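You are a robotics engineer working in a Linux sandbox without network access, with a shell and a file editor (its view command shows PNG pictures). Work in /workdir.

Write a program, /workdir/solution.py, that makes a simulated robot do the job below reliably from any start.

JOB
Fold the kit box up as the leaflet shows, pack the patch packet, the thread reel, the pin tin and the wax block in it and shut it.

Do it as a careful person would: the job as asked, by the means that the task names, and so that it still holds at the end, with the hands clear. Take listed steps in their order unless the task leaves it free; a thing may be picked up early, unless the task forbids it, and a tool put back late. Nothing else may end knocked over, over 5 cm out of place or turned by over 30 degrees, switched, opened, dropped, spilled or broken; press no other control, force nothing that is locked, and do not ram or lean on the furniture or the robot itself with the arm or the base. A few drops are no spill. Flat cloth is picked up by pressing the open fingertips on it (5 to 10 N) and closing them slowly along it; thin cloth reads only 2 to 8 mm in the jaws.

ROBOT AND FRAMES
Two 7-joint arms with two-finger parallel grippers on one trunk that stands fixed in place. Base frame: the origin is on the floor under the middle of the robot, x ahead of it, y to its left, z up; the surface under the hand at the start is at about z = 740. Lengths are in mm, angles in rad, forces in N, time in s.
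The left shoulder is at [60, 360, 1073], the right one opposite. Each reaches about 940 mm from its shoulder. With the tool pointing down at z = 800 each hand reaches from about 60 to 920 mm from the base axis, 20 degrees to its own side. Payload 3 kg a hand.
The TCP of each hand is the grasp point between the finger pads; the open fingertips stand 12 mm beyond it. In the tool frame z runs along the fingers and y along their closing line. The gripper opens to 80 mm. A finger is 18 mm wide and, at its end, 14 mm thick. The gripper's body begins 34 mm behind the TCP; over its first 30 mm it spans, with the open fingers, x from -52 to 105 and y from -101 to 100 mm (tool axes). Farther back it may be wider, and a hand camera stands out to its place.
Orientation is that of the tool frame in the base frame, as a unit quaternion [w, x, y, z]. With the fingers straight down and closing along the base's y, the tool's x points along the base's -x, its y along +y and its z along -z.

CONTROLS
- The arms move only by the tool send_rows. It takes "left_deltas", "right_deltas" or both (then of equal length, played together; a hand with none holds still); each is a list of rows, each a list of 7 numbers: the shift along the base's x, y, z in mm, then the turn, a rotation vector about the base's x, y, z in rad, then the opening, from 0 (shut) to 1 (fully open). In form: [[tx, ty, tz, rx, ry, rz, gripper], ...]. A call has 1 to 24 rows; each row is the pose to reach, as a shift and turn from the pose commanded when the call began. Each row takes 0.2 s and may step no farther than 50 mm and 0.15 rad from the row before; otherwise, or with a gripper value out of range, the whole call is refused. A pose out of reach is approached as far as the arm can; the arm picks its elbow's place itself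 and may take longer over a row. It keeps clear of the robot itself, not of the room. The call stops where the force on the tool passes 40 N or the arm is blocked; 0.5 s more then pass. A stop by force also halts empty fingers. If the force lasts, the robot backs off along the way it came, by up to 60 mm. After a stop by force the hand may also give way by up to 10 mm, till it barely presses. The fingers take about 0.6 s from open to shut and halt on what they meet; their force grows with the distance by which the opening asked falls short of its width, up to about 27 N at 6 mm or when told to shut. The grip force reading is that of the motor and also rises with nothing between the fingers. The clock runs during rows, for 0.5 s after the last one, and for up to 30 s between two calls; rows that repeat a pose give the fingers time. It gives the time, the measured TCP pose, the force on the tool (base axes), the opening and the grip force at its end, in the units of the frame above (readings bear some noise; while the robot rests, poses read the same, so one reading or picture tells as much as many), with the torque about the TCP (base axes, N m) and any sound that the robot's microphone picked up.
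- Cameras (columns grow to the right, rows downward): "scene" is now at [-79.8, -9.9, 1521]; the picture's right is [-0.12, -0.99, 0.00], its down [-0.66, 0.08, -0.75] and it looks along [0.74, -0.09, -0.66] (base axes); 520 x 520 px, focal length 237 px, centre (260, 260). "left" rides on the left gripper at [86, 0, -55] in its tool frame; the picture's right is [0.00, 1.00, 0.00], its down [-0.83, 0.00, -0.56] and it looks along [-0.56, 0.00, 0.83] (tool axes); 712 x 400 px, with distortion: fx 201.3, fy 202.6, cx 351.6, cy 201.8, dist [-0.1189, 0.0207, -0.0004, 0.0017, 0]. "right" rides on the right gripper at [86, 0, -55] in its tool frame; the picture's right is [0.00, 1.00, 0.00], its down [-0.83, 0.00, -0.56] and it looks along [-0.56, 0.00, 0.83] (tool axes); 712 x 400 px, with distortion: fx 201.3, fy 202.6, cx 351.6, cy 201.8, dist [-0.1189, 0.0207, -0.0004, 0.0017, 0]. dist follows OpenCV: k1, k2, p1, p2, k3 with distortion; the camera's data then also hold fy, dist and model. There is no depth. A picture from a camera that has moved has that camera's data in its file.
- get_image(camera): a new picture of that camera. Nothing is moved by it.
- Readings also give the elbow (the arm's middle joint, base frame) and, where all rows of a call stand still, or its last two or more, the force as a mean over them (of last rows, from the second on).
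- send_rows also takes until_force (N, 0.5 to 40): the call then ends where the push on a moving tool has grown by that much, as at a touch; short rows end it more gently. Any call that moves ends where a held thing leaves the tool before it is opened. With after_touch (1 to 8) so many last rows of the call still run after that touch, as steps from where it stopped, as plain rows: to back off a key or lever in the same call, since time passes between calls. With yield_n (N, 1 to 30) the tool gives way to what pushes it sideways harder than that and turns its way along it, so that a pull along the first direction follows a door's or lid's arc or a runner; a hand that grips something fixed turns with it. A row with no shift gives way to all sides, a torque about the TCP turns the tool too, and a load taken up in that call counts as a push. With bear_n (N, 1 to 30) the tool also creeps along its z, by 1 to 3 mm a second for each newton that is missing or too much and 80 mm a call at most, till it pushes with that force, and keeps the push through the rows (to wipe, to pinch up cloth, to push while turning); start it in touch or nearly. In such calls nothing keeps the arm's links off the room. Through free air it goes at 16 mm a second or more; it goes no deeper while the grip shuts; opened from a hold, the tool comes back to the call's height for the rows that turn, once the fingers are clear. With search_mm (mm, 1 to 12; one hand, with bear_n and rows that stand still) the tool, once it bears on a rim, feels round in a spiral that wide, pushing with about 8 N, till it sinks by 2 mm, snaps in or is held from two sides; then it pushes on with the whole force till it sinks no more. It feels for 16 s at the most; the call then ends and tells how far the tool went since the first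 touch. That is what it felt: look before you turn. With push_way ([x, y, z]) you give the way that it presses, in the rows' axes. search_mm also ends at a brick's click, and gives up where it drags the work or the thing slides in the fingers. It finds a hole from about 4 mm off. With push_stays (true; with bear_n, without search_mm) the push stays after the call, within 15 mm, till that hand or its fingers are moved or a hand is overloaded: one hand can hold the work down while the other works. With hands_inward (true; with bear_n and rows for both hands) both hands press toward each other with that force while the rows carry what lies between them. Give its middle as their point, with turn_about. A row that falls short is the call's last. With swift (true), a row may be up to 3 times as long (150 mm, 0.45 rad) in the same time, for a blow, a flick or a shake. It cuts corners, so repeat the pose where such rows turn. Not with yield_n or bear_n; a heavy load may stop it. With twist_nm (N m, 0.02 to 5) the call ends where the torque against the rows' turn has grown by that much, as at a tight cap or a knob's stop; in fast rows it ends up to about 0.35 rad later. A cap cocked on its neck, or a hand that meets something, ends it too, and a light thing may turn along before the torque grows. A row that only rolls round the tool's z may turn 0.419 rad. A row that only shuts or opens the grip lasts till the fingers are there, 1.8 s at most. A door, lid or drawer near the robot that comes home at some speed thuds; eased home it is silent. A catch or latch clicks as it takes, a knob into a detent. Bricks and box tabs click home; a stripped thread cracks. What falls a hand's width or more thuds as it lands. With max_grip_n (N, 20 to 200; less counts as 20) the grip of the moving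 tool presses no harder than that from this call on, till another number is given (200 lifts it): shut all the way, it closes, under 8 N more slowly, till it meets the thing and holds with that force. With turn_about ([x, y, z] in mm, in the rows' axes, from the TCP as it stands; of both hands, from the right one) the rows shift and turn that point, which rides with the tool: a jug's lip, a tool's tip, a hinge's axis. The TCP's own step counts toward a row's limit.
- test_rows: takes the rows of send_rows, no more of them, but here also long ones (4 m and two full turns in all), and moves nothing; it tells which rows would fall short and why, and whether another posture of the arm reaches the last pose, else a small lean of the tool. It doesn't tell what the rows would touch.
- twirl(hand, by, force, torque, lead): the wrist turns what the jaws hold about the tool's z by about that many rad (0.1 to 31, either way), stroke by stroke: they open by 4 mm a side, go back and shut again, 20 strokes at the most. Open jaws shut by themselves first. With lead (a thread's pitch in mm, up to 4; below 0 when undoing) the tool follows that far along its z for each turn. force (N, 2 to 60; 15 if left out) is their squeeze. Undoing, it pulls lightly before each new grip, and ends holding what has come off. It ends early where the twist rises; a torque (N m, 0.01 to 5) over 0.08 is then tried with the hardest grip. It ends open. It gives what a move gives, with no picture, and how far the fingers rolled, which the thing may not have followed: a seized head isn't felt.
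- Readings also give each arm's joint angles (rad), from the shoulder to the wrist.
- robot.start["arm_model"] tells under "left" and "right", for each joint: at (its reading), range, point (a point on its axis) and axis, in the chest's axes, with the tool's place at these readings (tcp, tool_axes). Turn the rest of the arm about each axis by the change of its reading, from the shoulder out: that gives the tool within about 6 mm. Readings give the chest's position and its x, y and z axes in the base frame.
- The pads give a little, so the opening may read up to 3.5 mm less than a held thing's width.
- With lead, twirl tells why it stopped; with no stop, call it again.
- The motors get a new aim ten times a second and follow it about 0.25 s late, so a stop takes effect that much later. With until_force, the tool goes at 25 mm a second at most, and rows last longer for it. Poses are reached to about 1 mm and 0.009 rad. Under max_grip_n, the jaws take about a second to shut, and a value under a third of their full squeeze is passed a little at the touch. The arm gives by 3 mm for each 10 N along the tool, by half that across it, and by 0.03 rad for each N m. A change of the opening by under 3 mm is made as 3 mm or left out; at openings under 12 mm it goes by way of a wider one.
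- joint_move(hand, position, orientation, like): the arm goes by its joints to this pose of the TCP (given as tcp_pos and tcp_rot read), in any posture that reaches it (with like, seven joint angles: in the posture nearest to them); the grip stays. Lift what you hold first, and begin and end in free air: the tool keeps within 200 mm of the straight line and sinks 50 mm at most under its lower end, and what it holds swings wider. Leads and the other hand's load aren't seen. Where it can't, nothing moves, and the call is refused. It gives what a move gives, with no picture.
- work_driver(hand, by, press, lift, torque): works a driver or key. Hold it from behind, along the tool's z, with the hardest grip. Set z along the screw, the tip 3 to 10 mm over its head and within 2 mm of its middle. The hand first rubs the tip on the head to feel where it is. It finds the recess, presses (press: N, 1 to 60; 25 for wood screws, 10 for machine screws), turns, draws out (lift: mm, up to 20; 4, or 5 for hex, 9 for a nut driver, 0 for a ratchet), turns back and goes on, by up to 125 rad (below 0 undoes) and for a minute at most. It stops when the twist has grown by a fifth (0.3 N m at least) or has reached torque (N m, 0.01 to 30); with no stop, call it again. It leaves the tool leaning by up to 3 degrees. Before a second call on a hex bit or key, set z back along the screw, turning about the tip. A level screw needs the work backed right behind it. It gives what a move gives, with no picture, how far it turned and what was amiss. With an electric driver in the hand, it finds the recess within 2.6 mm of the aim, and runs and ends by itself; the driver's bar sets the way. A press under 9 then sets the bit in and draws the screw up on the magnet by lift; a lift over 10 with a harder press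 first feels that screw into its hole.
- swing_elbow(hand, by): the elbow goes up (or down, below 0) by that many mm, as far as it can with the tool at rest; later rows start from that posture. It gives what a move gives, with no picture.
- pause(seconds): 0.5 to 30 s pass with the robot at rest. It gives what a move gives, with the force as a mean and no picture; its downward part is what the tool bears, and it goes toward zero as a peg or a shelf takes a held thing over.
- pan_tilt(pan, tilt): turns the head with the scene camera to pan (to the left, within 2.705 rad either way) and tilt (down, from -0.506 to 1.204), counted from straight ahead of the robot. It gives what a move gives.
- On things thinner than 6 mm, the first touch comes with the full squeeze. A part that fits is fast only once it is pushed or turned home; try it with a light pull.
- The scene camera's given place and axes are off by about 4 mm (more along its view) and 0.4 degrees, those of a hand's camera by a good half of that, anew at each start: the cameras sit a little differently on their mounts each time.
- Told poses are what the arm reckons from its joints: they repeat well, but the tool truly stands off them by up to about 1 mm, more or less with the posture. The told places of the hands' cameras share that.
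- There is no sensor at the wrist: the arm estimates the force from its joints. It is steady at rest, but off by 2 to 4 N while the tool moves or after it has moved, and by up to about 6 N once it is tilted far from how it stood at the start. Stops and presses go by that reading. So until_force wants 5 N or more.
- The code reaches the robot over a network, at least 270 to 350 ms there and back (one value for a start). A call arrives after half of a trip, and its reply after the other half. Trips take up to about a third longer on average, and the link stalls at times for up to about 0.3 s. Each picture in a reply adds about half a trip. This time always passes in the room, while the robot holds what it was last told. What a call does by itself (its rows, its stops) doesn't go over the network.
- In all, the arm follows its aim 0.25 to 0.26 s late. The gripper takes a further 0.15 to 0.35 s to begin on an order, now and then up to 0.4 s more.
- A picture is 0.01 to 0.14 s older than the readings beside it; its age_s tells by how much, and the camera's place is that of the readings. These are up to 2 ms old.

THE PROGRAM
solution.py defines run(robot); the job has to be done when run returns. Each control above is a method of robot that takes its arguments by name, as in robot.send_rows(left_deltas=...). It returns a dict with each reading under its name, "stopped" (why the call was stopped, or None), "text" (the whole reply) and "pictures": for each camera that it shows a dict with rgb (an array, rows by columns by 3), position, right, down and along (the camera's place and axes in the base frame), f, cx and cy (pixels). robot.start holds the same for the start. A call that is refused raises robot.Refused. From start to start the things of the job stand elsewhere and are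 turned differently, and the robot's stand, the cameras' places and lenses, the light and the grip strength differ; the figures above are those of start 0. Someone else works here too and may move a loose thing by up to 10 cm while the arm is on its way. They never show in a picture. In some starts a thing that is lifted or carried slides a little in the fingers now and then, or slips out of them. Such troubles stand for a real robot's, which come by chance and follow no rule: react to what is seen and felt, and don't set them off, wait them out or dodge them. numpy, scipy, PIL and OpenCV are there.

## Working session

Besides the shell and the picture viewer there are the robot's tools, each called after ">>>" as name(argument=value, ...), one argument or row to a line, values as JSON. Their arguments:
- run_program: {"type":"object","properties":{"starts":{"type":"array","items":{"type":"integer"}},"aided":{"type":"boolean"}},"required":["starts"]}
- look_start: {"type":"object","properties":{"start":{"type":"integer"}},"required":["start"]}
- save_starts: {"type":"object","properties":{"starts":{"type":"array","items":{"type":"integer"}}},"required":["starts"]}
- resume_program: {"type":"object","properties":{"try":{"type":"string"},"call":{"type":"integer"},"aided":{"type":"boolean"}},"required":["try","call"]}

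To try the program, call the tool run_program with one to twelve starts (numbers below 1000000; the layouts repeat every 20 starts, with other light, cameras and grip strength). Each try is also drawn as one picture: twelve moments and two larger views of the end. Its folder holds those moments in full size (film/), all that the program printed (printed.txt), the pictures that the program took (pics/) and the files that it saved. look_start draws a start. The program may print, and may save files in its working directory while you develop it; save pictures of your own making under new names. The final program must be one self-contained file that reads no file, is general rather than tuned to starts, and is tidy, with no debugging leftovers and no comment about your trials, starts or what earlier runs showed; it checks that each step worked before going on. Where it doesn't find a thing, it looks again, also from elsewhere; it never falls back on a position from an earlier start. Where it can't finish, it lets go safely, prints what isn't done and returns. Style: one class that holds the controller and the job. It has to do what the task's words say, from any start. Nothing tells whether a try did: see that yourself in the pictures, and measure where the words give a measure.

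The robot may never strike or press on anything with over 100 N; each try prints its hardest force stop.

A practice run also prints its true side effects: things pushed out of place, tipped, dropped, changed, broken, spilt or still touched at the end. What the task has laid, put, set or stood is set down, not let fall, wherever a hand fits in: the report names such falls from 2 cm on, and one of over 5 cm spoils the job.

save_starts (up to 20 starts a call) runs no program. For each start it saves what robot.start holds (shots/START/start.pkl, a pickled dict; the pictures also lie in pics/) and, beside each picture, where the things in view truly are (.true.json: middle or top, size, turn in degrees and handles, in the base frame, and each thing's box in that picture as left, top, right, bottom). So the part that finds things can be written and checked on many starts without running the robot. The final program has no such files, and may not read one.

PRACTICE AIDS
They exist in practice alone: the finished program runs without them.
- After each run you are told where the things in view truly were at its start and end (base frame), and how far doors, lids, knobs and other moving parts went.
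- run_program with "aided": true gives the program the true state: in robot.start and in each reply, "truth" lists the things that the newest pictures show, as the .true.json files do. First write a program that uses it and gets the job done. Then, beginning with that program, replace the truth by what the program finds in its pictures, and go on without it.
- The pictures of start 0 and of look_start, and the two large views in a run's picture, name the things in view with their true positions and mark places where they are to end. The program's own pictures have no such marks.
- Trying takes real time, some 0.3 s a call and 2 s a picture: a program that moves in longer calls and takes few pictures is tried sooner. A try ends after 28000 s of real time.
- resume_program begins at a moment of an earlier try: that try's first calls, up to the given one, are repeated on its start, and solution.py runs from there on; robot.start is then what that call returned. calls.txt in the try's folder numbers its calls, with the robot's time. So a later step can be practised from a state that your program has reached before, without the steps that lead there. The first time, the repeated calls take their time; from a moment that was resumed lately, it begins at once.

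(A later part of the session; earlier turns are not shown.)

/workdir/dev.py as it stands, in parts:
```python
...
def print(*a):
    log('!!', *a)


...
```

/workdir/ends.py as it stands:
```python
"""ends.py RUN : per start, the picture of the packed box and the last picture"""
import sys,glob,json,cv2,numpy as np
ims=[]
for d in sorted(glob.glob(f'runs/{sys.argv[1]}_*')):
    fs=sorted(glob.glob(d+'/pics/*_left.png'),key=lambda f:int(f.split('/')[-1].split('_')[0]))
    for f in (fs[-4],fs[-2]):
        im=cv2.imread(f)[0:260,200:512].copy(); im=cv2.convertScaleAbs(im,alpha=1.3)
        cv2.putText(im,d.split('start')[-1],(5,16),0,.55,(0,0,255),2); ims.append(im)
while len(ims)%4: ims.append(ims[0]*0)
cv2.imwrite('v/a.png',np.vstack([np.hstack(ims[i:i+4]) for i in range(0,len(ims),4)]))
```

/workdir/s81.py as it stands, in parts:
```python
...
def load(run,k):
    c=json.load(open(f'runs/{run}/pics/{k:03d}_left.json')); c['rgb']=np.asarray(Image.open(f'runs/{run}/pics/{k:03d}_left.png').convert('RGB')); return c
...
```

>>> run_program(
  starts=[90,91,92,93,94,95,96,97,98,99],
)

```text
start 90: the program ran to its end; ended at 1375 s after 651 calls; force stops 0; side effects: none; picture: runs/099_start90/film.png
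truly, at the start (base frame, mm): kit box middle [600.0, -53.0, 741.0], turned 161.0 degrees; patch packet middle [672.0, 293.0, 750.0], turned 21.0 degrees; kit box inside top [599.0, -55.0, 743.0], turned 161.0 degrees; thread reel middle [442.0, 164.0, 754.0], turned -60.0 degrees; pin tin middle [540.0, 354.0, 749.0], turned -16.0 degrees; wax block middle [595.0, 202.0, 749.0], turned -26.0 degrees; kit box back wall middle [565.0, -155.0, 741.0], turned to -0.0 degrees (shut 90.0, open 0.0); kit box left back ear middle [671.0, -191.0, 741.0], turned to 0.0 degrees (shut 90.0, open 0.0); kit box left side middle [706.0, -90.0, 741.0], turned to 0.0 degrees (shut 90.0, open 0.0); kit box lid middle [532.0, -251.0, 741.0], turned to 0.0 degrees (shut 90.0, open 0.0); kit box left lid wing middle [627.0, -287.0, 741.0], turned to 0.0 degrees (shut 90.0, open 0.0); kit box right back ear middle [459.0, -118.0, 741.0], turned to 0.0 degrees (shut 90.0, open 0.0); kit box right side middle [494.0, -17.0, 741.0], turned to 0.0 degrees (shut 90.0, open 0.0); kit box front wall middle [635.0, 48.0, 741.0], turned to -0.0 degrees (shut 90.0, open 0.0); kit box left front ear middle [741.0, 12.0, 741.0], turned to -0.0 degrees (shut 90.0, open 0.0); kit box right lid wing middle [435.0, -221.0, 741.0], turned to 0.0 degrees (shut 90.0, open 0.0)
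truly, at the end (base frame, mm): folded teal t-shirt middle [444.0, 586.0, 791.0], turned -90.0 degrees; folded teal t-shirt middle [446.0, 592.0, 771.0], turned -89.0 degrees; folded teal t-shirt middle [434.0, 586.0, 750.0], turned -91.0 degrees; cone dish middle [528.0, -558.0, 745.0], turned -90.0 degrees; felt pad middle [618.0, -558.0, 746.0], turned -90.0 degrees; cone dish middle [508.0, -643.0, 745.0], turned -90.0 degrees; mast middle [718.0, -568.0, 851.0], turned -90.0 degrees; felt pad middle [603.0, -638.0, 746.0], turned -90.0 degrees; mast middle [718.0, -618.0, 851.0], turned -90.0 degrees; kit box wall top middle [469.0, 126.0, 793.0], turned to 88.9 degrees (shut 90.0, open 0.0); kit box front wall middle [469.0, 129.0, 767.0], turned to 89.4 degrees (shut 90.0, open 0.0); kit box inner wall middle [469.0, 122.0, 767.0], turned to 90.3 degrees (shut 90.0, open 0.0); kit box lid flap middle [470.0, 118.0, 771.0], turned to 86.9 degrees (shut 90.0, open 0.0); cone dish middle [508.0, -728.0, 745.0], turned -90.0 degrees; felt pad middle [608.0, -718.0, 746.0], turned -90.0 degrees; rod block middle [718.0, -668.0, 758.0], turned -90.0 degrees
truly, parts that move: kit box back wall turns from 90 (shut) to 0 (open) degrees: -0 at the start, -1.9 to 90.5 on the way, 87.6 at the end; kit box left back ear turns from 90 (shut) to 0 (open) degrees: 0 at the start, -63 to 172 on the way, 89.7 at the end; kit box left side turns from 90 (shut) to 0 (open) degrees: 0 at the start, 0 to 156 on the way, 89.6 at the end; kit box lid turns from 90 (shut) to 0 (open) degrees: 0 at the start, -4 to 92.8 on the way, 92.8 at the end; kit box left lid wing turns from 90 (shut) to 0 (open) degrees: 0 at the start, 0 to 169.9 on the way, 90.1 at the end; kit box right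 back ear turns from 90 (shut) to 0 (open) degrees: 0 at the start, -68.4 to 172 on the way, 89.5 at the end; kit box right side turns from 90 (shut) to 0 (open) degrees: 0 at the start, 0 to 157.7 on the way, 89.5 at the end; kit box front wall turns from 90 (shut) to 0 (open) degrees: -0 at the start, -0 to 90.5 on the way, 89.4 at the end
pack patch packet: the patch packet has slid in the fingers
The box is packed and shut.

start 91: the program ran to its end; ended at 1251 s after 589 calls; force stops 0; side effects: none; picture: runs/099_start91/film.png
truly, at the start (base frame, mm): kit box middle [587.0, -146.0, 741.0], turned -157.0 degrees; patch packet middle [818.0, 261.0, 750.0], turned -39.0 degrees; kit box inside top [587.0, -148.0, 743.0], turned -157.0 degrees; thread reel middle [658.0, 316.0, 754.0], turned -10.0 degrees; pin tin middle [732.0, 123.0, 749.0], turned 31.0 degrees; wax block middle [702.0, 197.0, 749.0], turned -52.0 degrees; kit box right side middle [484.0, -191.0, 741.0], turned to 0.0 degrees (shut 90.0, open 0.0); kit box front wall middle [544.0, -48.0, 741.0], turned to -0.0 degrees (shut 90.0, open 0.0); kit box right front ear middle [441.0, -92.0, 741.0], turned to -0.0 degrees (shut 90.0, open 0.0); kit box back wall middle [630.0, -244.0, 741.0], turned to -0.0 degrees (shut 90.0, open 0.0); kit box right back ear middle [527.0, -289.0, 741.0], turned to 0.0 degrees (shut 90.0, open 0.0); kit box wall top middle [533.0, -21.0, 741.0], turned to -0.0 degrees (shut 90.0, open 0.0); kit box left side middle [690.0, -101.0, 741.0], turned to 0.0 degrees (shut 90.0, open 0.0); kit box inner wall middle [521.0, 5.0, 741.0], turned to -0.0 degrees (shut 90.0, open 0.0); kit box left front ear middle [647.0, -3.0, 741.0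], turned to -0.0 degrees (shut 90.0, open 0.0); kit box left back ear middle [732.0, -199.0, 741.0], turned to 0.0 degrees (shut 90.0, open 0.0)
truly, at the end (base frame, mm): folded teal t-shirt middle [494.0, 586.0, 791.0], turned -90.0 degrees; folded teal t-shirt middle [496.0, 592.0, 771.0], turned -89.0 degrees; folded teal t-shirt middle [484.0, 586.0, 750.0], turned -91.0 degrees; cone dish middle [578.0, -558.0, 745.0], turned -90.0 degrees; cone dish middle [558.0, -643.0, 745.0], turned -90.0 degrees; felt pad middle [668.0, -558.0, 746.0], turned -90.0 degrees; kit box wall top middle [475.0, 127.0, 793.0], turned to 88.7 degrees (shut 90.0, open 0.0); kit box front wall middle [475.0, 130.0, 767.0], turned to 89.4 degrees (shut 90.0, open 0.0); mast middle [768.0, -568.0, 851.0], turned -90.0 degrees; felt pad middle [653.0, -638.0, 746.0], turned -90.0 degrees; kit box inner wall middle [475.0, 123.0, 768.0], turned to 90.5 degrees (shut 90.0, open 0.0); mast middle [768.0, -618.0, 851.0], turned -90.0 degrees; cone dish middle [558.0, -728.0, 745.0], turned -90.0 degrees; felt pad middle [658.0, -718.0, 746.0], turned -90.0 degrees; kit box lid middle [477.0, 43.0, 789.0], turned to 92.9 degrees (shut 90.0, open 0.0); kit box right side middle [390.0, 46.0, 767.0], turned to 89.5 degrees (shut 90.0, open 0.0)
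truly, parts that move: kit box right side turns from 90 (shut) to 0 (open) degrees: 0 at the start, 0 to 158.1 on the way, 89.5 at the end; kit box front wall turns from 90 (shut) to 0 (open) degrees: -0 at the start, -0 to 90.5 on the way, 89.4 at the end; kit box right front ear turns from 90 (shut) to 0 (open) degrees: -0 at the start, -69.6 to 161.8 on the way, 89.6 at the end; kit box back wall turns from 90 (shut) to 0 (open) degrees: -0 at the start, -1.7 to 90.5 on the way, 89.6 at the end; kit box right back ear turns from 90 (shut) to 0 (open) degrees: 0 at the start, -69.6 to 172 on the way, 89.6 at the end; kit box wall top turns from 90 (shut) to 0 (open) degrees: -0 at the start, -0.1 to 97.9 on the way, 88.7 at the end; kit box left side turns from 90 (shut) to 0 (open) degrees: 0 at the start, 0 to 157.5 on the way, 89.6 at the end; kit box inner wall turns from 90 (shut) to 0 (open) degrees: -0 at the start, -0 to 109.1 on the way, 90.5 at the end
The box is packed and shut.

start 92: the program ran to its end; ended at 1339 s after 634 calls; force stops 0; side effects: none; picture: runs/099_start92/film.png
truly, at the start (base frame, mm): kit box middle [591.0, -235.0, 741.0], turned 127.0 degrees; patch packet middle [759.0, 102.0, 750.0], turned -50.0 degrees; kit box inside top [590.0, -236.0, 743.0], turned 127.0 degrees; thread reel middle [444.0, -36.0, 754.0], turned -137.0 degrees; pin tin middle [644.0, 124.0, 749.0], turned -84.0 degrees; wax block middle [505.0, 79.0, 749.0], turned 91.0 degrees; kit box right back ear middle [438.0, -209.0, 741.0], turned to 0.0 degrees (shut 90.0, open 0.0); kit box right side middle [524.0, -145.0, 741.0], turned to 0.0 degrees (shut 90.0, open 0.0); kit box back wall middle [505.0, -299.0, 741.0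], turned to -0.0 degrees (shut 90.0, open 0.0); kit box right lid wing middle [360.0, -281.0, 741.0], turned to 0.0 degrees (shut 90.0, open 0.0); kit box right front ear middle [610.0, -81.0, 741.0], turned to -0.0 degrees (shut 90.0, open 0.0); kit box lid middle [423.0, -360.0, 741.0], turned to 0.0 degrees (shut 90.0, open 0.0); kit box front wall middle [677.0, -171.0, 741.0], turned to -0.0 degrees (shut 90.0, open 0.0); kit box left back ear middle [573.0, -389.0, 741.0], turned to 0.0 degrees (shut 90.0, open 0.0); kit box left side middle [658.0, -325.0, 741.0], turned to 0.0 degrees (shut 90.0, open 0.0); kit box wall top middle [700.0, -154.0, 741.0], turned to -0.0 degrees (shut 90.0, open 0.0)
truly, at the end (base frame, mm): folded teal t-shirt middle [494.0, 436.0, 791.0], turned -90.0 degrees; folded teal t-shirt middle [496.0, 442.0, 771.0], turned -89.0 degrees; folded teal t-shirt middle [484.0, 436.0, 750.0], turned -91.0 degrees; kit box wall top middle [477.0, 130.0, 793.0], turned to 89.2 degrees (shut 90.0, open 0.0); kit box front wall middle [477.0, 133.0, 767.0], turned to 89.4 degrees (shut 90.0, open 0.0); kit box inner wall middle [477.0, 126.0, 767.0], turned to 90.0 degrees (shut 90.0, open 0.0); cone dish middle [578.0, -708.0, 745.0], turned -90.0 degrees; felt pad middle [668.0, -708.0, 746.0], turned -90.0 degrees; kit box lid middle [478.0, 44.0, 791.0], turned to 93.4 degrees (shut 90.0, open 0.0); kit box right side middle [391.0, 49.0, 767.0], turned to 89.6 degrees (shut 90.0, open 0.0); kit box right lid wing middle [397.0, 45.0, 771.0], turned to 93.6 degrees (shut 90.0, open 0.0)
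truly, parts that move: kit box right back ear turns from 90 (shut) to 0 (open) degrees: 0 at the start, -69.1 to 172 on the way, 89.6 at the end; kit box right side turns from 90 (shut) to 0 (open) degrees: 0 at the start, 0 to 157.9 on the way, 89.6 at the end; kit box back wall turns from 90 (shut) to 0 (open) degrees: -0 at the start, -2 to 90.6 on the way, 87.6 at the end; kit box right lid wing turns from 90 (shut) to 0 (open) degrees: 0 at the start, 0 to 170.9 on the way, 93.6 at the end; kit box right front ear turns from 90 (shut) to 0 (open) degrees: -0 at the start, -69.2 to 161.1 on the way, 89.6 at the end; kit box lid turns from 90 (shut) to 0 (open) degrees: 0 at the start, -4.1 to 93.4 on the way, 93.4 at the end; kit box front wall turns from 90 (shut) to 0 (open) degrees: -0 at the start, -0 to 90.5 on the way, 89.4 at the end; kit box left back ear turns from 90 (shut) to 0 (open) degrees: 0 at the start, -63.7 to 172 on the way, 89.9 at the end
The box is packed and shut.

start 93: the program ran to its end; ended at 1350 s after 634 calls; force stops 0; side effects: none; picture: runs/099_start93/film.png
truly, at the start (base frame, mm): kit box middle [569.0, -270.0, 741.0], turned 146.0 degrees; patch packet middle [766.0, 135.0, 750.0], turned 143.0 degrees; kit box inside top [568.0, -271.0, 743.0], turned 146.0 degrees; thread reel middle [684.0, 18.0, 754.0], turned -34.0 degrees; pin tin middle [578.0, 71.0, 749.0], turned -53.0 degrees; wax block middle [604.0, -14.0, 749.0], turned 155.0 degrees; kit box back wall middle [509.0, -359.0, 741.0], turned to -0.0 degrees (shut 90.0, open 0.0); kit box right back ear middle [416.0, -296.0, 741.0], turned to 0.0 degrees (shut 90.0, open 0.0); kit box right side middle [476.0, -207.0, 741.0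], turned to 0.0 degrees (shut 90.0, open 0.0); kit box lid middle [451.0, -443.0, 741.0], turned to 0.0 degrees (shut 90.0, open 0.0); kit box left back ear middle [602.0, -421.0, 741.0], turned to 0.0 degrees (shut 90.0, open 0.0); kit box right lid wing middle [365.0, -389.0, 741.0], turned to 0.0 degrees (shut 90.0, open 0.0); kit box left side middle [662.0, -333.0, 741.0], turned to 0.0 degrees (shut 90.0, open 0.0); folded teal t-shirt middle [444.0, 436.0, 791.0], turned -90.0 degrees; kit box left lid wing middle [534.0, -503.0, 741.0], turned to 0.0 degrees (shut 90.0, open 0.0); kit box front wall middle [629.0, -181.0, 741.0], turned to -0.0 degrees (shut 90.0, open 0.0)
truly, at the end (base frame, mm): folded teal t-shirt middle [444.0, 436.0, 791.0], turned -90.0 degrees; folded teal t-shirt middle [446.0, 442.0, 771.0], turned -89.0 degrees; folded teal t-shirt middle [434.0, 436.0, 750.0], turned -91.0 degrees; kit box wall top middle [473.0, 128.0, 793.0], turned to 88.7 degrees (shut 90.0, open 0.0); kit box front wall middle [473.0, 132.0, 767.0], turned to 89.4 degrees (shut 90.0, open 0.0); kit box inner wall middle [473.0, 124.0, 768.0], turned to 90.5 degrees (shut 90.0, open 0.0); cone dish middle [528.0, -708.0, 745.0], turned -90.0 degrees; felt pad middle [618.0, -708.0, 746.0], turned -90.0 degrees; mast middle [718.0, -718.0, 851.0], turned -90.0 degrees; kit box lid middle [475.0, 43.0, 791.0], turned to 93.3 degrees (shut 90.0, open 0.0); cone dish middle [508.0, -793.0, 745.0], turned -90.0 degrees; kit box right side middle [388.0, 48.0, 767.0], turned to 89.6 degrees (shut 90.0, open 0.0); kit box right lid wing middle [394.0, 44.0, 772.0], turned to 93.1 degrees (shut 90.0, open 0.0)
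truly, parts that move: kit box back wall turns from 90 (shut) to 0 (open) degrees: -0 at the start, -2 to 90.5 on the way, 87.6 at the end; kit box right back ear turns from 90 (shut) to 0 (open) degrees: 0 at the start, -68.6 to 172 on the way, 89.4 at the end; kit box right side turns from 90 (shut) to 0 (open) degrees: 0 at the start, 0 to 157.7 on the way, 89.6 at the end; kit box lid turns from 90 (shut) to 0 (open) degrees: 0 at the start, -4.1 to 93.3 on the way, 93.3 at the end; kit box left back ear turns from 90 (shut) to 0 (open) degrees: 0 at the start, -66 to 172 on the way, 89.7 at the end; kit box right lid wing turns from 90 (shut) to 0 (open) degrees: 0 at the start, 0 to 169.5 on the way, 93.1 at the end; kit box left side turns from 90 (shut) to 0 (open) degrees: 0 at the start, 0 to 156.9 on the way, 89.6 at the end; kit box left lid wing turns from 90 (shut) to 0 (open) degrees: 0 at the start, 0 to 169.5 on the way, 90.1 at the end
The box is packed and shut.

start 94: the program ran to its end; ended at 1371 s after 645 calls; force stops 0; side effects: none; picture: runs/099_start94/film.png
truly, at the start (base frame, mm): kit box middle [567.0, -225.0, 741.0], turned 155.0 degrees; patch packet middle [696.0, 59.0, 750.0], turned 134.0 degrees; kit box inside top [566.0, -227.0, 743.0], turned 155.0 degrees; thread reel middle [755.0, 203.0, 754.0], turned -113.0 degrees; pin tin middle [515.0, 112.0, 749.0], turned 87.0 degrees; wax block middle [763.0, -80.0, 749.0], turned 91.0 degrees; kit box left side middle [669.0, -273.0, 741.0], turned to 0.0 degrees (shut 90.0, open 0.0); kit box left back ear middle [623.0, -370.0, 741.0], turned to 0.0 degrees (shut 90.0, open 0.0); kit box back wall middle [521.0, -322.0, 741.0], turned to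 -0.0 degrees (shut 90.0, open 0.0); kit box left front ear middle [714.0, -176.0, 741.0], turned to -0.0 degrees (shut 90.0, open 0.0); kit box front wall middle [613.0, -128.0, 741.0], turned to -0.0 degrees (shut 90.0, open 0.0); kit box left lid wing middle [569.0, -461.0, 741.0], turned to 0.0 degrees (shut 90.0, open 0.0); kit box wall top middle [625.0, -102.0, 741.0], turned to -0.0 degrees (shut 90.0, open 0.0); kit box right side middle [466.0, -178.0, 741.0], turned to 0.0 degrees (shut 90.0, open 0.0); kit box lid middle [478.0, -415.0, 741.0], turned to 0.0 degrees (shut 90.0, open 0.0); kit box right back ear middle [420.0, -274.0, 741.0], turned to 0.0 degrees (shut 90.0, open 0.0)
truly, at the end (base frame, mm): folded teal t-shirt middle [494.0, 486.0, 791.0], turned -90.0 degrees; folded teal t-shirt middle [496.0, 492.0, 771.0], turned -89.0 degrees; folded teal t-shirt middle [484.0, 486.0, 750.0], turned -91.0 degrees; cone dish middle [578.0, -658.0, 745.0], turned -90.0 degrees; kit box wall top middle [471.0, 129.0, 793.0], turned to 89.9 degrees (shut 90.0, open 0.0); kit box front wall middle [471.0, 132.0, 767.0], turned to 89.4 degrees (shut 90.0, open 0.0); kit box inner wall middle [471.0, 125.0, 767.0], turned to 89.3 degrees (shut 90.0, open 0.0); felt pad middle [668.0, -658.0, 746.0], turned -90.0 degrees; cone dish middle [558.0, -743.0, 745.0], turned -90.0 degrees; kit box lid middle [473.0, 44.0, 790.0], turned to 93.8 degrees (shut 90.0, open 0.0); felt pad middle [653.0, -738.0, 746.0], turned -90.0 degrees; kit box right side middle [386.0, 48.0, 767.0], turned to 89.6 degrees (shut 90.0, open 0.0); kit box right lid wing middle [392.0, 44.0, 771.0], turned to 93.4 degrees (shut 90.0, open 0.0)
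truly, parts that move: kit box left side turns from 90 (shut) to 0 (open) degrees: 0 at the start, 0 to 157.6 on the way, 89.6 at the end; kit box left back ear turns from 90 (shut) to 0 (open) degrees: 0 at the start, -68 to 172 on the way, 89.7 at the end; kit box back wall turns from 90 (shut) to 0 (open) degrees: -0 at the start, -1.9 to 90.5 on the way, 87.6 at the end; kit box left front ear turns from 90 (shut) to 0 (open) degrees: -0 at the start, -68.1 to 161.4 on the way, 89.6 at the end; kit box front wall turns from 90 (shut) to 0 (open) degrees: -0 at the start, -0.2 to 90.5 on the way, 89.4 at the end; kit box left lid wing turns from 90 (shut) to 0 (open) degrees: 0 at the start, 0 to 170.4 on the way, 90.4 at the end; kit box wall top turns from 90 (shut) to 0 (open) degrees: -0 at the start, -0 to 98.3 on the way, 89.9 at the end; kit box right side turns from 90 (shut) to 0 (open) degrees: 0 at the start, 0 to 157.7 on the way, 89.6 at the end
The box is packed and shut.

start 95: the program ran to its end; ended at 1305 s after 613 calls; force stops 0; side effects: none; picture: runs/099_start95/film.png
truly, at the start (base frame, mm): kit box middle [553.0, -28.0, 741.0], turned -156.0 degrees; patch packet middle [810.0, 256.0, 750.0], turned 88.0 degrees; kit box inside top [554.0, -30.0, 743.0], turned -156.0 degrees; thread reel middle [479.0, 226.0, 754.0], turned 116.0 degrees; pin tin middle [660.0, 358.0, 749.0], turned 83.0 degrees; wax block middle [676.0, 179.0, 749.0], turned 19.0 degrees; kit box left back ear middle [699.0, -80.0, 741.0], turned to 0.0 degrees (shut 90.0, open 0.0); kit box back wall middle [597.0, -126.0, 741.0], turned to -0.0 degrees (shut 90.0, open 0.0); kit box left lid wing middle [733.0, -181.0, 741.0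], turned to 0.0 degrees (shut 90.0, open 0.0); kit box lid middle [639.0, -219.0, 741.0], turned to 0.0 degrees (shut 90.0, open 0.0); kit box left side middle [655.0, 18.0, 741.0], turned to 0.0 degrees (shut 90.0, open 0.0); box leaflet middle [892.0, -94.0, 873.0], turned -88.0 degrees; kit box right back ear middle [495.0, -172.0, 741.0], turned to 0.0 degrees (shut 90.0, open 0.0); kit box right lid wing middle [547.0, -264.0, 741.0], turned to 0.0 degrees (shut 90.0, open 0.0); kit box lid flap middle [679.0, -308.0, 741.0], turned to 0.0 degrees (shut 90.0, open 0.0); kit box right side middle [451.0, -74.0, 741.0], turned to 0.0 degrees (shut 90.0, open 0.0)
truly, at the end (base frame, mm): folded teal t-shirt middle [444.0, 586.0, 791.0], turned -90.0 degrees; folded teal t-shirt middle [446.0, 592.0, 771.0], turned -89.0 degrees; folded teal t-shirt middle [434.0, 586.0, 750.0], turned -91.0 degrees; cone dish middle [528.0, -558.0, 745.0], turned -90.0 degrees; felt pad middle [618.0, -558.0, 746.0], turned -90.0 degrees; cone dish middle [508.0, -643.0, 745.0], turned -90.0 degrees; mast middle [718.0, -568.0, 851.0], turned -90.0 degrees; felt pad middle [603.0, -638.0, 746.0], turned -90.0 degrees; mast middle [718.0, -618.0, 851.0], turned -90.0 degrees; kit box wall top middle [467.0, 128.0, 793.0], turned to 88.6 degrees (shut 90.0, open 0.0); kit box front wall middle [467.0, 131.0, 767.0], turned to 89.4 degrees (shut 90.0, open 0.0); kit box inner wall middle [467.0, 124.0, 768.0], turned to 90.6 degrees (shut 90.0, open 0.0); kit box lid flap middle [467.0, 119.0, 770.0], turned to 86.8 degrees (shut 90.0, open 0.0); cone dish middle [508.0, -728.0, 745.0], turned -90.0 degrees; felt pad middle [608.0, -718.0, 746.0], turned -90.0 degrees; rod block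 middle [718.0, -668.0, 758.0], turned -90.0 degrees
truly, parts that move: kit box left back ear turns from 90 (shut) to 0 (open) degrees: 0 at the start, -67.7 to 172 on the way, 89.9 at the end; kit box back wall turns from 90 (shut) to 0 (open) degrees: -0 at the start, -1.9 to 90.5 on the way, 87.6 at the end; kit box left lid wing turns from 90 (shut) to 0 (open) degrees: 0 at the start, 0 to 168.7 on the way, 90.1 at the end; kit box lid turns from 90 (shut) to 0 (open) degrees: 0 at the start, -4 to 92.9 on the way, 92.9 at the end; kit box left side turns from 90 (shut) to 0 (open) degrees: 0 at the start, 0 to 157.5 on the way, 89.6 at the end; kit box right back ear turns from 90 (shut) to 0 (open) degrees: 0 at the start, -68.7 to 172 on the way, 89.7 at the end; kit box right lid wing turns from 90 (shut) to 0 (open) degrees: 0 at the start, 0 to 168.1 on the way, 92.4 at the end; kit box lid flap turns from 90 (shut) to 0 (open) degrees: 0 at the start, -0.1 to 138.5 on the way, 86.8 at the end
The box is packed and shut.

start 96: the program ran to its end; ended at 1405 s after 652 calls; force stops 0; side effects: none; picture: runs/099_start96/film.png
truly, at the start (base frame, mm): kit box middle [520.0, -172.0, 741.0], turned -146.0 degrees; patch packet middle [400.0, 95.0, 750.0], turned 79.0 degrees; kit box inside top [521.0, -174.0, 743.0], turned -146.0 degrees; thread reel middle [778.0, 104.0, 754.0], turned 102.0 degrees; pin tin middle [535.0, 119.0, 749.0], turned -164.0 degrees; wax block middle [520.0, 212.0, 749.0], turned -26.0 degrees; kit box back wall middle [581.0, -261.0, 741.0], turned to -0.0 degrees (shut 90.0, open 0.0); kit box left back ear middle [673.0, -197.0, 741.0], turned to 0.0 degrees (shut 90.0, open 0.0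); kit box lid middle [638.0, -345.0, 741.0], turned to 0.0 degrees (shut 90.0, open 0.0); kit box left lid wing middle [724.0, -290.0, 741.0], turned to 0.0 degrees (shut 90.0, open 0.0); kit box right back ear middle [488.0, -324.0, 741.0], turned to 0.0 degrees (shut 90.0, open 0.0); folded teal t-shirt middle [444.0, 436.0, 791.0], turned -90.0 degrees; kit box left side middle [612.0, -109.0, 741.0], turned to 0.0 degrees (shut 90.0, open 0.0); kit box right lid wing middle [556.0, -405.0, 741.0], turned to 0.0 degrees (shut 90.0, open 0.0); box leaflet middle [874.0, -184.0, 873.0], turned -87.0 degrees; kit box right side middle [427.0, -236.0, 741.0], turned to 0.0 degrees (shut 90.0, open 0.0)
truly, at the end (base frame, mm): folded teal t-shirt middle [444.0, 436.0, 791.0], turned -90.0 degrees; folded teal t-shirt middle [446.0, 442.0, 771.0], turned -89.0 degrees; folded teal t-shirt middle [434.0, 436.0, 750.0], turned -91.0 degrees; kit box wall top middle [475.0, 126.0, 793.0], turned to 88.2 degrees (shut 90.0, open 0.0); kit box front wall middle [475.0, 129.0, 767.0], turned to 89.4 degrees (shut 90.0, open 0.0); cone dish middle [528.0, -708.0, 745.0], turned -90.0 degrees; kit box inner wall middle [476.0, 122.0, 768.0], turned to 91.0 degrees (shut 90.0, open 0.0); felt pad middle [618.0, -708.0, 746.0], turned -90.0 degrees; mast middle [718.0, -718.0, 851.0], turned -90.0 degrees; kit box lid middle [478.0, 40.0, 791.0], turned to 93.5 degrees (shut 90.0, open 0.0); cone dish middle [508.0, -793.0, 745.0], turned -90.0 degrees
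truly, parts that move: kit box back wall turns from 90 (shut) to 0 (open) degrees: -0 at the start, -1.9 to 90.5 on the way, 87.6 at the end; kit box left back ear turns from 90 (shut) to 0 (open) degrees: 0 at the start, -67.7 to 172 on the way, 89.4 at the end; kit box lid turns from 90 (shut) to 0 (open) degrees: 0 at the start, -4 to 93.5 on the way, 93.5 at the end; kit box left lid wing turns from 90 (shut) to 0 (open) degrees: 0 at the start, 0 to 169.9 on the way, 90 at the end; kit box right back ear turns from 90 (shut) to 0 (open) degrees: 0 at the start, -69.4 to 172 on the way, 89.4 at the end; kit box left side turns from 90 (shut) to 0 (open) degrees: 0 at the start, 0 to 157.5 on the way, 89.6 at the end; kit box right lid wing turns from 90 (shut) to 0 (open) degrees: 0 at the start, 0 to 169 on the way, 92.9 at the end; kit box right side turns from 90 (shut) to 0 (open) degrees: 0 at the start, 0 to 158 on the way, 89.6 at the end
The box is packed and shut.

start 97: the program ran to its end; ended at 1314 s after 630 calls; force stops 0; side effects: none; picture: runs/099_start97/film.png
truly, at the start (base frame, mm): kit box middle [606.0, -115.0, 741.0], turned 161.0 degrees; patch packet middle [770.0, 181.0, 750.0], turned -88.0 degrees; kit box inside top [605.0, -117.0, 743.0], turned 161.0 degrees; thread reel middle [635.0, 187.0, 754.0], turned -86.0 degrees; pin tin middle [842.0, -86.0, 749.0], turned 161.0 degrees; wax block middle [687.0, 107.0, 749.0], turned 50.0 degrees; kit box back wall middle [570.0, -216.0, 741.0], turned to -0.0 degrees (shut 90.0, open 0.0); kit box right back ear middle [465.0, -178.0, 741.0], turned to 0.0 degrees (shut 90.0, open 0.0); kit box lid middle [536.0, -312.0, 741.0], turned to 0.0 degrees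 (shut 90.0, open 0.0); kit box right lid wing middle [439.0, -282.0, 741.0], turned to 0.0 degrees (shut 90.0, open 0.0); folded teal t-shirt middle [544.0, 436.0, 791.0], turned -90.0 degrees; kit box right front ear middle [536.0, 24.0, 741.0], turned to -0.0 degrees (shut 90.0, open 0.0); kit box left back ear middle [676.0, -253.0, 741.0], turned to 0.0 degrees (shut 90.0, open 0.0); folded teal t-shirt middle [546.0, 442.0, 771.0], turned -89.0 degrees; kit box right side middle [500.0, -78.0, 741.0], turned to 0.0 degrees (shut 90.0, open 0.0); kit box left lid wing middle [631.0, -349.0, 741.0], turned to 0.0 degrees (shut 90.0, open 0.0)
truly, at the end (base frame, mm): folded teal t-shirt middle [544.0, 436.0, 791.0], turned -90.0 degrees; folded teal t-shirt middle [546.0, 442.0, 771.0], turned -89.0 degrees; folded teal t-shirt middle [534.0, 436.0, 750.0], turned -91.0 degrees; kit box wall top middle [472.0, 127.0, 793.0], turned to 88.8 degrees (shut 90.0, open 0.0); kit box front wall middle [472.0, 130.0, 767.0], turned to 89.4 degrees (shut 90.0, open 0.0); kit box inner wall middle [472.0, 123.0, 768.0], turned to 90.4 degrees (shut 90.0, open 0.0); kit box lid flap middle [472.0, 119.0, 772.0], turned to 87.4 degrees (shut 90.0, open 0.0); cone dish middle [628.0, -708.0, 745.0], turned -90.0 degrees; kit box lid middle [474.0, 41.0, 793.0], turned to 92.3 degrees (shut 90.0, open 0.0); kit box right lid wing middle [393.0, 42.0, 773.0], turned to 92.6 degrees (shut 90.0, open 0.0); kit box right side middle [387.0, 46.0, 767.0], turned to 89.6 degrees (shut 90.0, open 0.0)
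truly, parts that move: kit box back wall turns from 90 (shut) to 0 (open) degrees: -0 at the start, -1.8 to 90.5 on the way, 87.5 at the end; kit box right back ear turns from 90 (shut) to 0 (open) degrees: 0 at the start, -69.7 to 172 on the way, 89.4 at the end; kit box lid turns from 90 (shut) to 0 (open) degrees: 0 at the start, -3.9 to 92.3 on the way, 92.3 at the end; kit box right lid wing turns from 90 (shut) to 0 (open) degrees: 0 at the start, 0 to 168.7 on the way, 92.6 at the end; kit box right front ear turns from 90 (shut) to 0 (open) degrees: -0 at the start, -69.8 to 161.1 on the way, 89.6 at the end; kit box left back ear turns from 90 (shut) to 0 (open) degrees: 0 at the start, -67.5 to 172 on the way, 89.6 at the end; kit box right side turns from 90 (shut) to 0 (open) degrees: 0 at the start, 0 to 158.1 on the way, 89.6 at the end; kit box left lid wing turns from 90 (shut) to 0 (open) degrees: 0 at the start, 0 to 168 on the way, 90.1 at the end
clear_table : stopped in row 21 (left hand): the held thing left the tool; the commanded pose is now the measured one
The box is packed and shut.

start 98: the program ran to its end; ended at 1374 s after 667 calls; force stops 0; side effects: none; picture: runs/099_start98/film.png
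truly, at the start (base frame, mm): kit box middle [564.0, -88.0, 741.0], turned 155.0 degrees; patch packet middle [692.0, 237.0, 750.0], turned -77.0 degrees; kit box inside top [563.0, -89.0, 743.0], turned 155.0 degrees; thread reel middle [412.0, 159.0, 754.0], turned -73.0 degrees; pin tin middle [814.0, 211.0, 749.0], turned -23.0 degrees; wax block middle [604.0, 294.0, 749.0], turned 95.0 degrees; kit box back wall middle [519.0, -185.0, 741.0], turned to -0.0 degrees (shut 90.0, open 0.0); kit box right side middle [462.0, -41.0, 741.0], turned to 0.0 degrees (shut 90.0, open 0.0); kit box right back ear middle [418.0, -138.0, 741.0], turned to 0.0 degrees (shut 90.0, open 0.0); kit box front wall middle [609.0, 10.0, 741.0], turned to -0.0 degrees (shut 90.0, open 0.0); kit box left side middle [666.0, -135.0, 741.0], turned to 0.0 degrees (shut 90.0, open 0.0); kit box left back ear middle [621.0, -232.0, 741.0], turned to 0.0 degrees (shut 90.0, open 0.0); kit box right front ear middle [508.0, 57.0, 741.0], turned to -0.0 degrees (shut 90.0, open 0.0); kit box wall top middle [621.0, 36.0, 741.0], turned to -0.0 degrees (shut 90.0, open 0.0); kit box lid middle [476.0, -278.0, 741.0], turned to 0.0 degrees (shut 90.0, open 0.0); kit box left front ear middle [711.0, -37.0, 741.0], turned to -0.0 degrees (shut 90.0, open 0.0)
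truly, at the end (base frame, mm): folded teal t-shirt middle [444.0, 586.0, 791.0], turned -90.0 degrees; folded teal t-shirt middle [446.0, 592.0, 771.0], turned -89.0 degrees; folded teal t-shirt middle [434.0, 586.0, 750.0], turned -91.0 degrees; cone dish middle [528.0, -558.0, 745.0], turned -90.0 degrees; felt pad middle [618.0, -558.0, 746.0], turned -90.0 degrees; cone dish middle [508.0, -643.0, 745.0], turned -90.0 degrees; mast middle [718.0, -568.0, 851.0], turned -90.0 degrees; felt pad middle [603.0, -638.0, 746.0], turned -90.0 degrees; mast middle [718.0, -618.0, 851.0], turned -90.0 degrees; kit box wall top middle [475.0, 128.0, 793.0], turned to 88.6 degrees (shut 90.0, open 0.0); kit box front wall middle [475.0, 131.0, 767.0], turned to 89.4 degrees (shut 90.0, open 0.0); kit box inner wall middle [475.0, 124.0, 768.0], turned to 90.6 degrees (shut 90.0, open 0.0); kit box lid flap middle [475.0, 120.0, 771.0], turned to 87.0 degrees (shut 90.0, open 0.0); cone dish middle [508.0, -728.0, 745.0], turned -90.0 degrees; felt pad middle [608.0, -718.0, 746.0], turned -90.0 degrees; rod block middle [718.0, -668.0, 758.0], turned -90.0 degrees
truly, parts that move: kit box back wall turns from 90 (shut) to 0 (open) degrees: -0 at the start, -1.9 to 90.5 on the way, 87.5 at the end; kit box right side turns from 90 (shut) to 0 (open) degrees: 0 at the start, 0 to 158.1 on the way, 89.6 at the end; kit box right back ear turns from 90 (shut) to 0 (open) degrees: 0 at the start, -69.7 to 172 on the way, 89.4 at the end; kit box front wall turns from 90 (shut) to 0 (open) degrees: -0 at the start, -0.6 to 90.5 on the way, 89.4 at the end; kit box left side turns from 90 (shut) to 0 (open) degrees: 0 at the start, 0 to 154.8 on the way, 89.6 at the end; kit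 box left back ear turns from 90 (shut) to 0 (open) degrees: 0 at the start, -59 to 172 on the way, 89.6 at the end; kit box right front ear turns from 90 (shut) to 0 (open) degrees: -0 at the start, -69.8 to 162.2 on the way, 89.6 at the end; kit box wall top turns from 90 (shut) to 0 (open) degrees: -0 at the start, -0 to 98.3 on the way, 88.6 at the end
pack wax block: stopped in row 6 (left hand): the held thing left the tool; the commanded pose is now the measured one
The box is packed and shut.

start 99: the program ran to its end; ended at 1484 s after 692 calls; force stops 1, the hardest at 40 N; side effects: none; picture: runs/099_start99/film.png
truly, at the start (base frame, mm): kit box middle [547.0, -131.0, 741.0], turned 154.0 degrees; patch packet middle [705.0, 174.0, 750.0], turned 154.0 degrees; kit box inside top [546.0, -133.0, 743.0], turned 154.0 degrees; thread reel middle [688.0, 60.0, 754.0], turned -122.0 degrees; pin tin middle [580.0, 129.0, 749.0], turned 110.0 degrees; wax block middle [430.0, 77.0, 749.0], turned 99.0 degrees; kit box left back ear middle [601.0, -277.0, 741.0], turned to 0.0 degrees (shut 90.0, open 0.0); kit box left lid wing middle [545.0, -367.0, 741.0], turned to 0.0 degrees (shut 90.0, open 0.0); kit box back wall middle [500.0, -228.0, 741.0], turned to -0.0 degrees (shut 90.0, open 0.0); kit box lid middle [455.0, -319.0, 741.0], turned to 0.0 degrees (shut 90.0, open 0.0); folded teal t-shirt middle [444.0, 436.0, 791.0], turned -90.0 degrees; kit box left side middle [648.0, -181.0, 741.0], turned to 0.0 degrees (shut 90.0, open 0.0); folded teal t-shirt middle [446.0, 442.0, 771.0], turned -89.0 degrees; kit box lid flap middle [412.0, -407.0, 741.0], turned to 0.0 degrees (shut 90.0, open 0.0); folded teal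 t-shirt middle [434.0, 436.0, 750.0], turned -91.0 degrees; box leaflet middle [881.0, -296.0, 873.0], turned -94.0 degrees
truly, at the end (base frame, mm): folded teal t-shirt middle [444.0, 436.0, 791.0], turned -90.0 degrees; folded teal t-shirt middle [446.0, 442.0, 771.0], turned -89.0 degrees; folded teal t-shirt middle [434.0, 436.0, 750.0], turned -91.0 degrees; kit box wall top middle [469.0, 127.0, 793.0], turned to 88.4 degrees (shut 90.0, open 0.0); kit box front wall middle [469.0, 131.0, 767.0], turned to 89.4 degrees (shut 90.0, open 0.0); kit box inner wall middle [469.0, 123.0, 768.0], turned to 90.8 degrees (shut 90.0, open 0.0); cone dish middle [528.0, -708.0, 745.0], turned -90.0 degrees; kit box lid flap middle [469.0, 119.0, 769.0], turned to 86.3 degrees (shut 90.0, open 0.0); felt pad middle [618.0, -708.0, 746.0], turned -90.0 degrees; mast middle [718.0, -718.0, 851.0], turned -90.0 degrees; kit box lid middle [472.0, 42.0, 791.0], turned to 93.4 degrees (shut 90.0, open 0.0); cone dish middle [508.0, -793.0, 745.0], turned -90.0 degrees; kit box right side middle [385.0, 46.0, 767.0], turned to 89.6 degrees (shut 90.0, open 0.0)
truly, parts that move: kit box left back ear turns from 90 (shut) to 0 (open) degrees: 0 at the start, -67.8 to 172 on the way, 89.7 at the end; kit box left lid wing turns from 90 (shut) to 0 (open) degrees: 0 at the start, 0 to 169.6 on the way, 90.1 at the end; kit box back wall turns from 90 (shut) to 0 (open) degrees: -0 at the start, -1.9 to 90.5 on the way, 87.6 at the end; kit box lid turns from 90 (shut) to 0 (open) degrees: 0 at the start, -4 to 93.4 on the way, 93.4 at the end; kit box left side turns from 90 (shut) to 0 (open) degrees: 0 at the start, 0 to 157.5 on the way, 89.6 at the end; kit box lid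 flap turns from 90 (shut) to 0 (open) degrees: 0 at the start, -0.1 to 138.5 on the way, 86.3 at the end; kit box right lid wing turns from 90 (shut) to 0 (open) degrees: 0 at the start, 0 to 169.4 on the way, 93.4 at the end; kit box right back ear turns from 90 (shut) to 0 (open) degrees: 0 at the start, -69.5 to 172 on the way, 89.4 at the end
pack patch packet: stopped in row 8 (left hand): the force on the tool passed its limit at 40 N (the readings are from after the stop); the commanded pose is now the measured one
The box is packed and shut.
```

```bash
cd /workdir && for d in runs/099_*; do echo "== $d: $(cut -c1-130 $d/printed.txt | tr '\n' '|')"; done; python3 ends.py 099; cmp main.py solution.py
```

```text
== runs/099_start90: pack patch packet: the patch packet has slid in the fingers|The box is packed and shut.|
== runs/099_start91: The box is packed and shut.|
== runs/099_start92: The box is packed and shut.|
== runs/099_start93: The box is packed and shut.|
== runs/099_start94: The box is packed and shut.|
== runs/099_start95: The box is packed and shut.|
== runs/099_start96: The box is packed and shut.|
== runs/099_start97: clear_table : stopped in row 21 (left hand): the held thing left the tool; the commanded pose is now the measured one|The box is packed and shut.|
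== runs/099_start98: pack wax block: stopped in row 6 (left hand): the held thing left the tool; the commanded pose is now the measured one|The box is packed and shut.|
== runs/099_start99: pack patch packet: stopped in row 8 (left hand): the force on the tool passed its limit at 40 N (the readings are from after the s|The box is packed and shut.|
```

View /workdir/v/a.png

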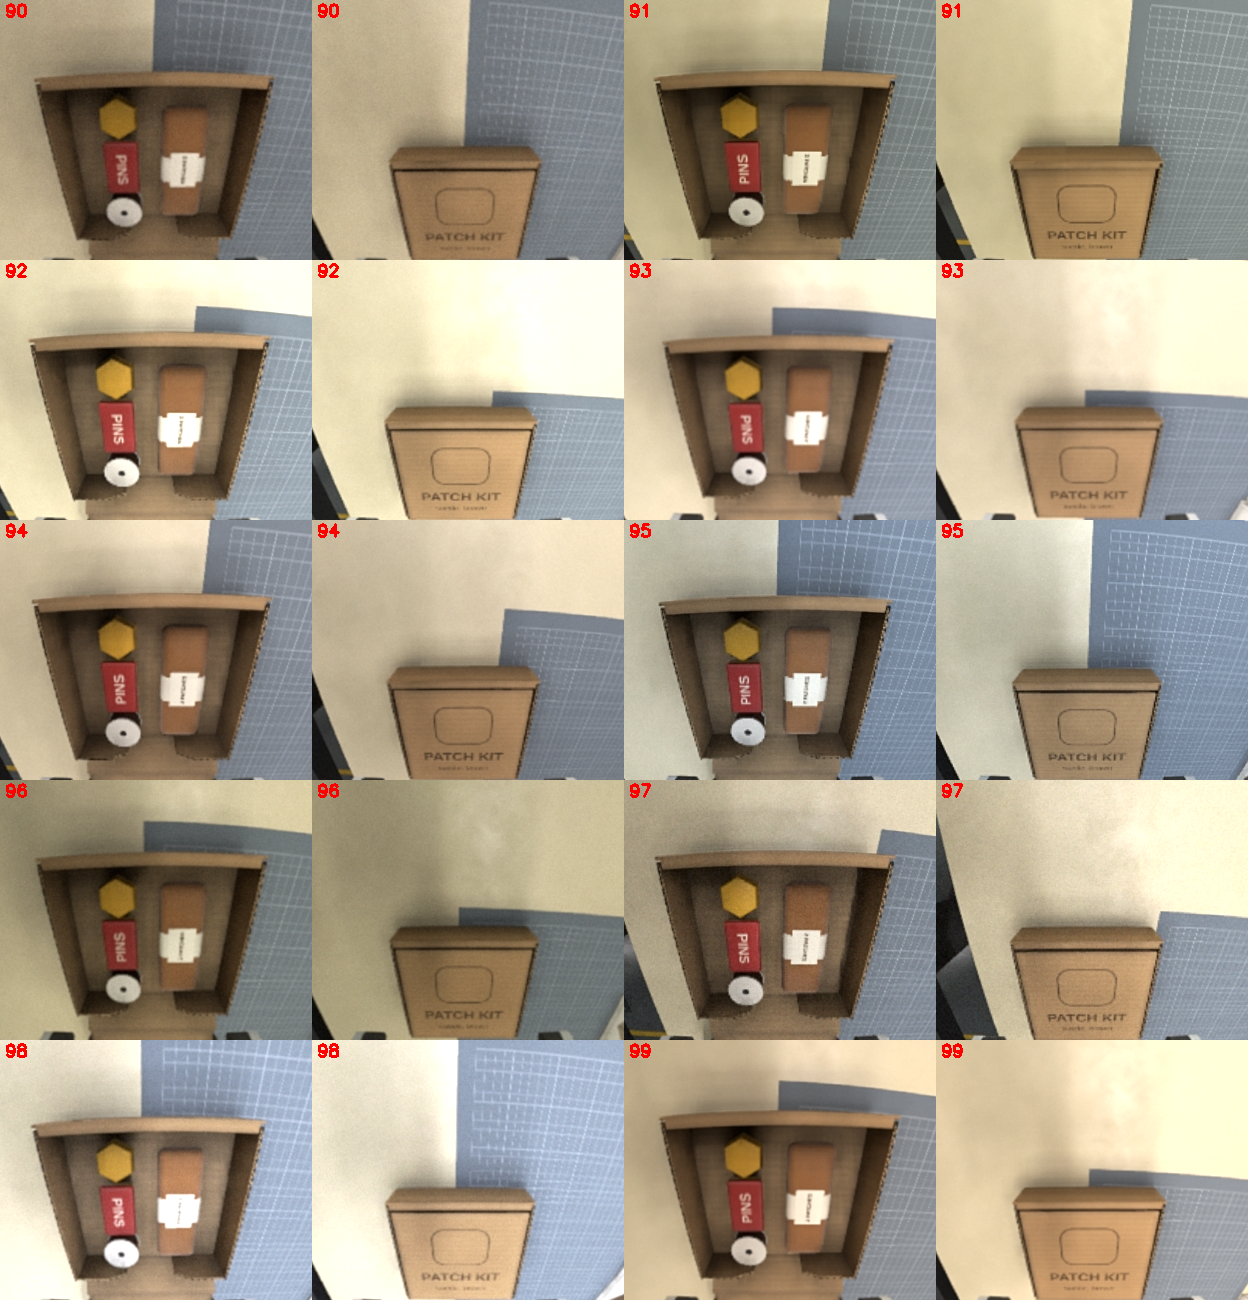

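```bash
cd /workdir && n=$(grep -n pause runs/099_start99/calls.txt | sed -n 4p | cut -d: -f1); sed -n "$n,$((n+36))p" runs/099_start99/calls.txt | awk '{printf "%s %s %s;", $1,$2,substr($4,1,1)}'; echo; python3 - <<'EOF'
import glob, json
fs=sorted(glob.glob('runs/099_start99/pics/*.json'), key=lambda f:int(f.split('/')[-1].split('_')[0]))
i=max(k for k,f in enumerate(fs) if 'right' in f)
print(' '.join(f"{f.split('/')[-1][:3]}{[round(v) for v in json.load(open(f))['position']]}".replace(', ',',') for f in fs[i+2:i+20]))
EOF
```

```text
511 1116.8 p;512 1122.2 s;513 1123.5 s;514 1125.1 s;515 1127.6 s;516 1128.9 s;517 1131.8 s;518 1133.7 s;519 1134.0 g;520 1139.2 s;521 1142.7 s;522 1143.7 s;523 1144.1 g;524 1145.7 s;525 1146.1 g;526 1148.2 s;527 1148.6 g;528 1151.8 s;529 1152.3 g;530 1154.1 s;531 1154.5 g;532 1157.0 s;533 1159.1 s;534 1160.4 s;535 1160.7 g;536 1162.5 s;537 1165.0 s;538 1167.7 s;539 1169.5 s;540 1171.3 s;541 1172.8 s;542 1174.7 s;543 1175.8 s;544 1176.9 s;545 1179.3 s;546 1179.7 g;547 1183.6 s;
576[580,97,976] 580[383,166,1096] 582[385,171,1096] 584[555,171,1097] 586[630,211,899] 588[628,212,842] 592[628,212,809] 604[382,166,1096] 606[501,143,977] 608[416,136,976] 610[497,283,976] 612[384,170,1097] 614[555,170,1096] 616[620,246,898] 618[619,248,842] 622[619,248,809] 626[495,328,877] 629[501,133,876]
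```

```bash
cd /workdir && python3 -c "
from PIL import Image, ImageDraw
d='runs/099_start99/pics/'
n=['584_left','614_left']
W=Image.new('RGB',(712*2,400))
for i,k in enumerate(n):
    im=Image.open(d+k+'.png').convert('RGB'); ImageDraw.Draw(im).text((5,5),k,fill='yellow'); W.paste(im,(712*i,0))
W.save('v/a.png')
"; cmp main.py solution.py
```

```text
(no output)
```

View /workdir/v/a.png

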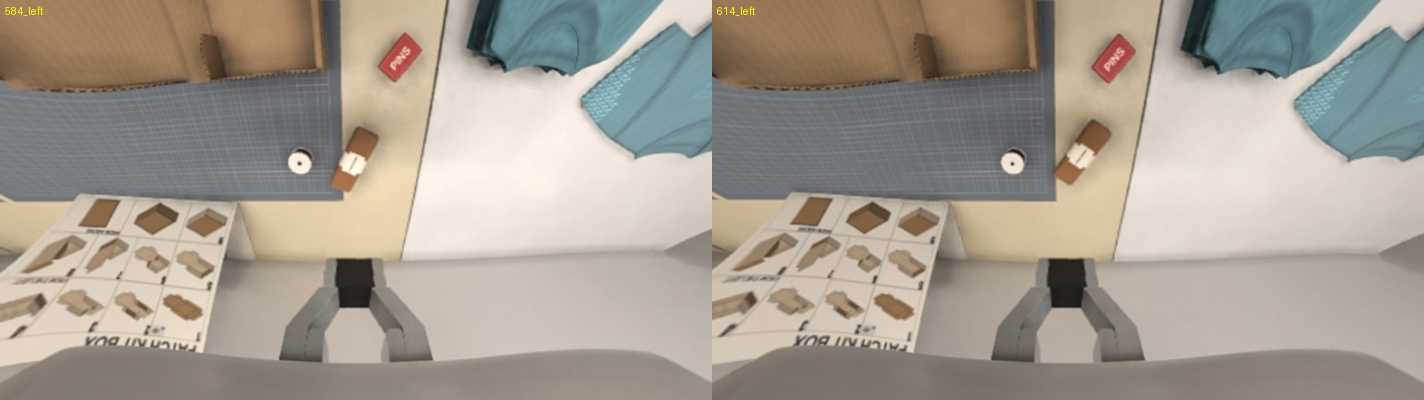

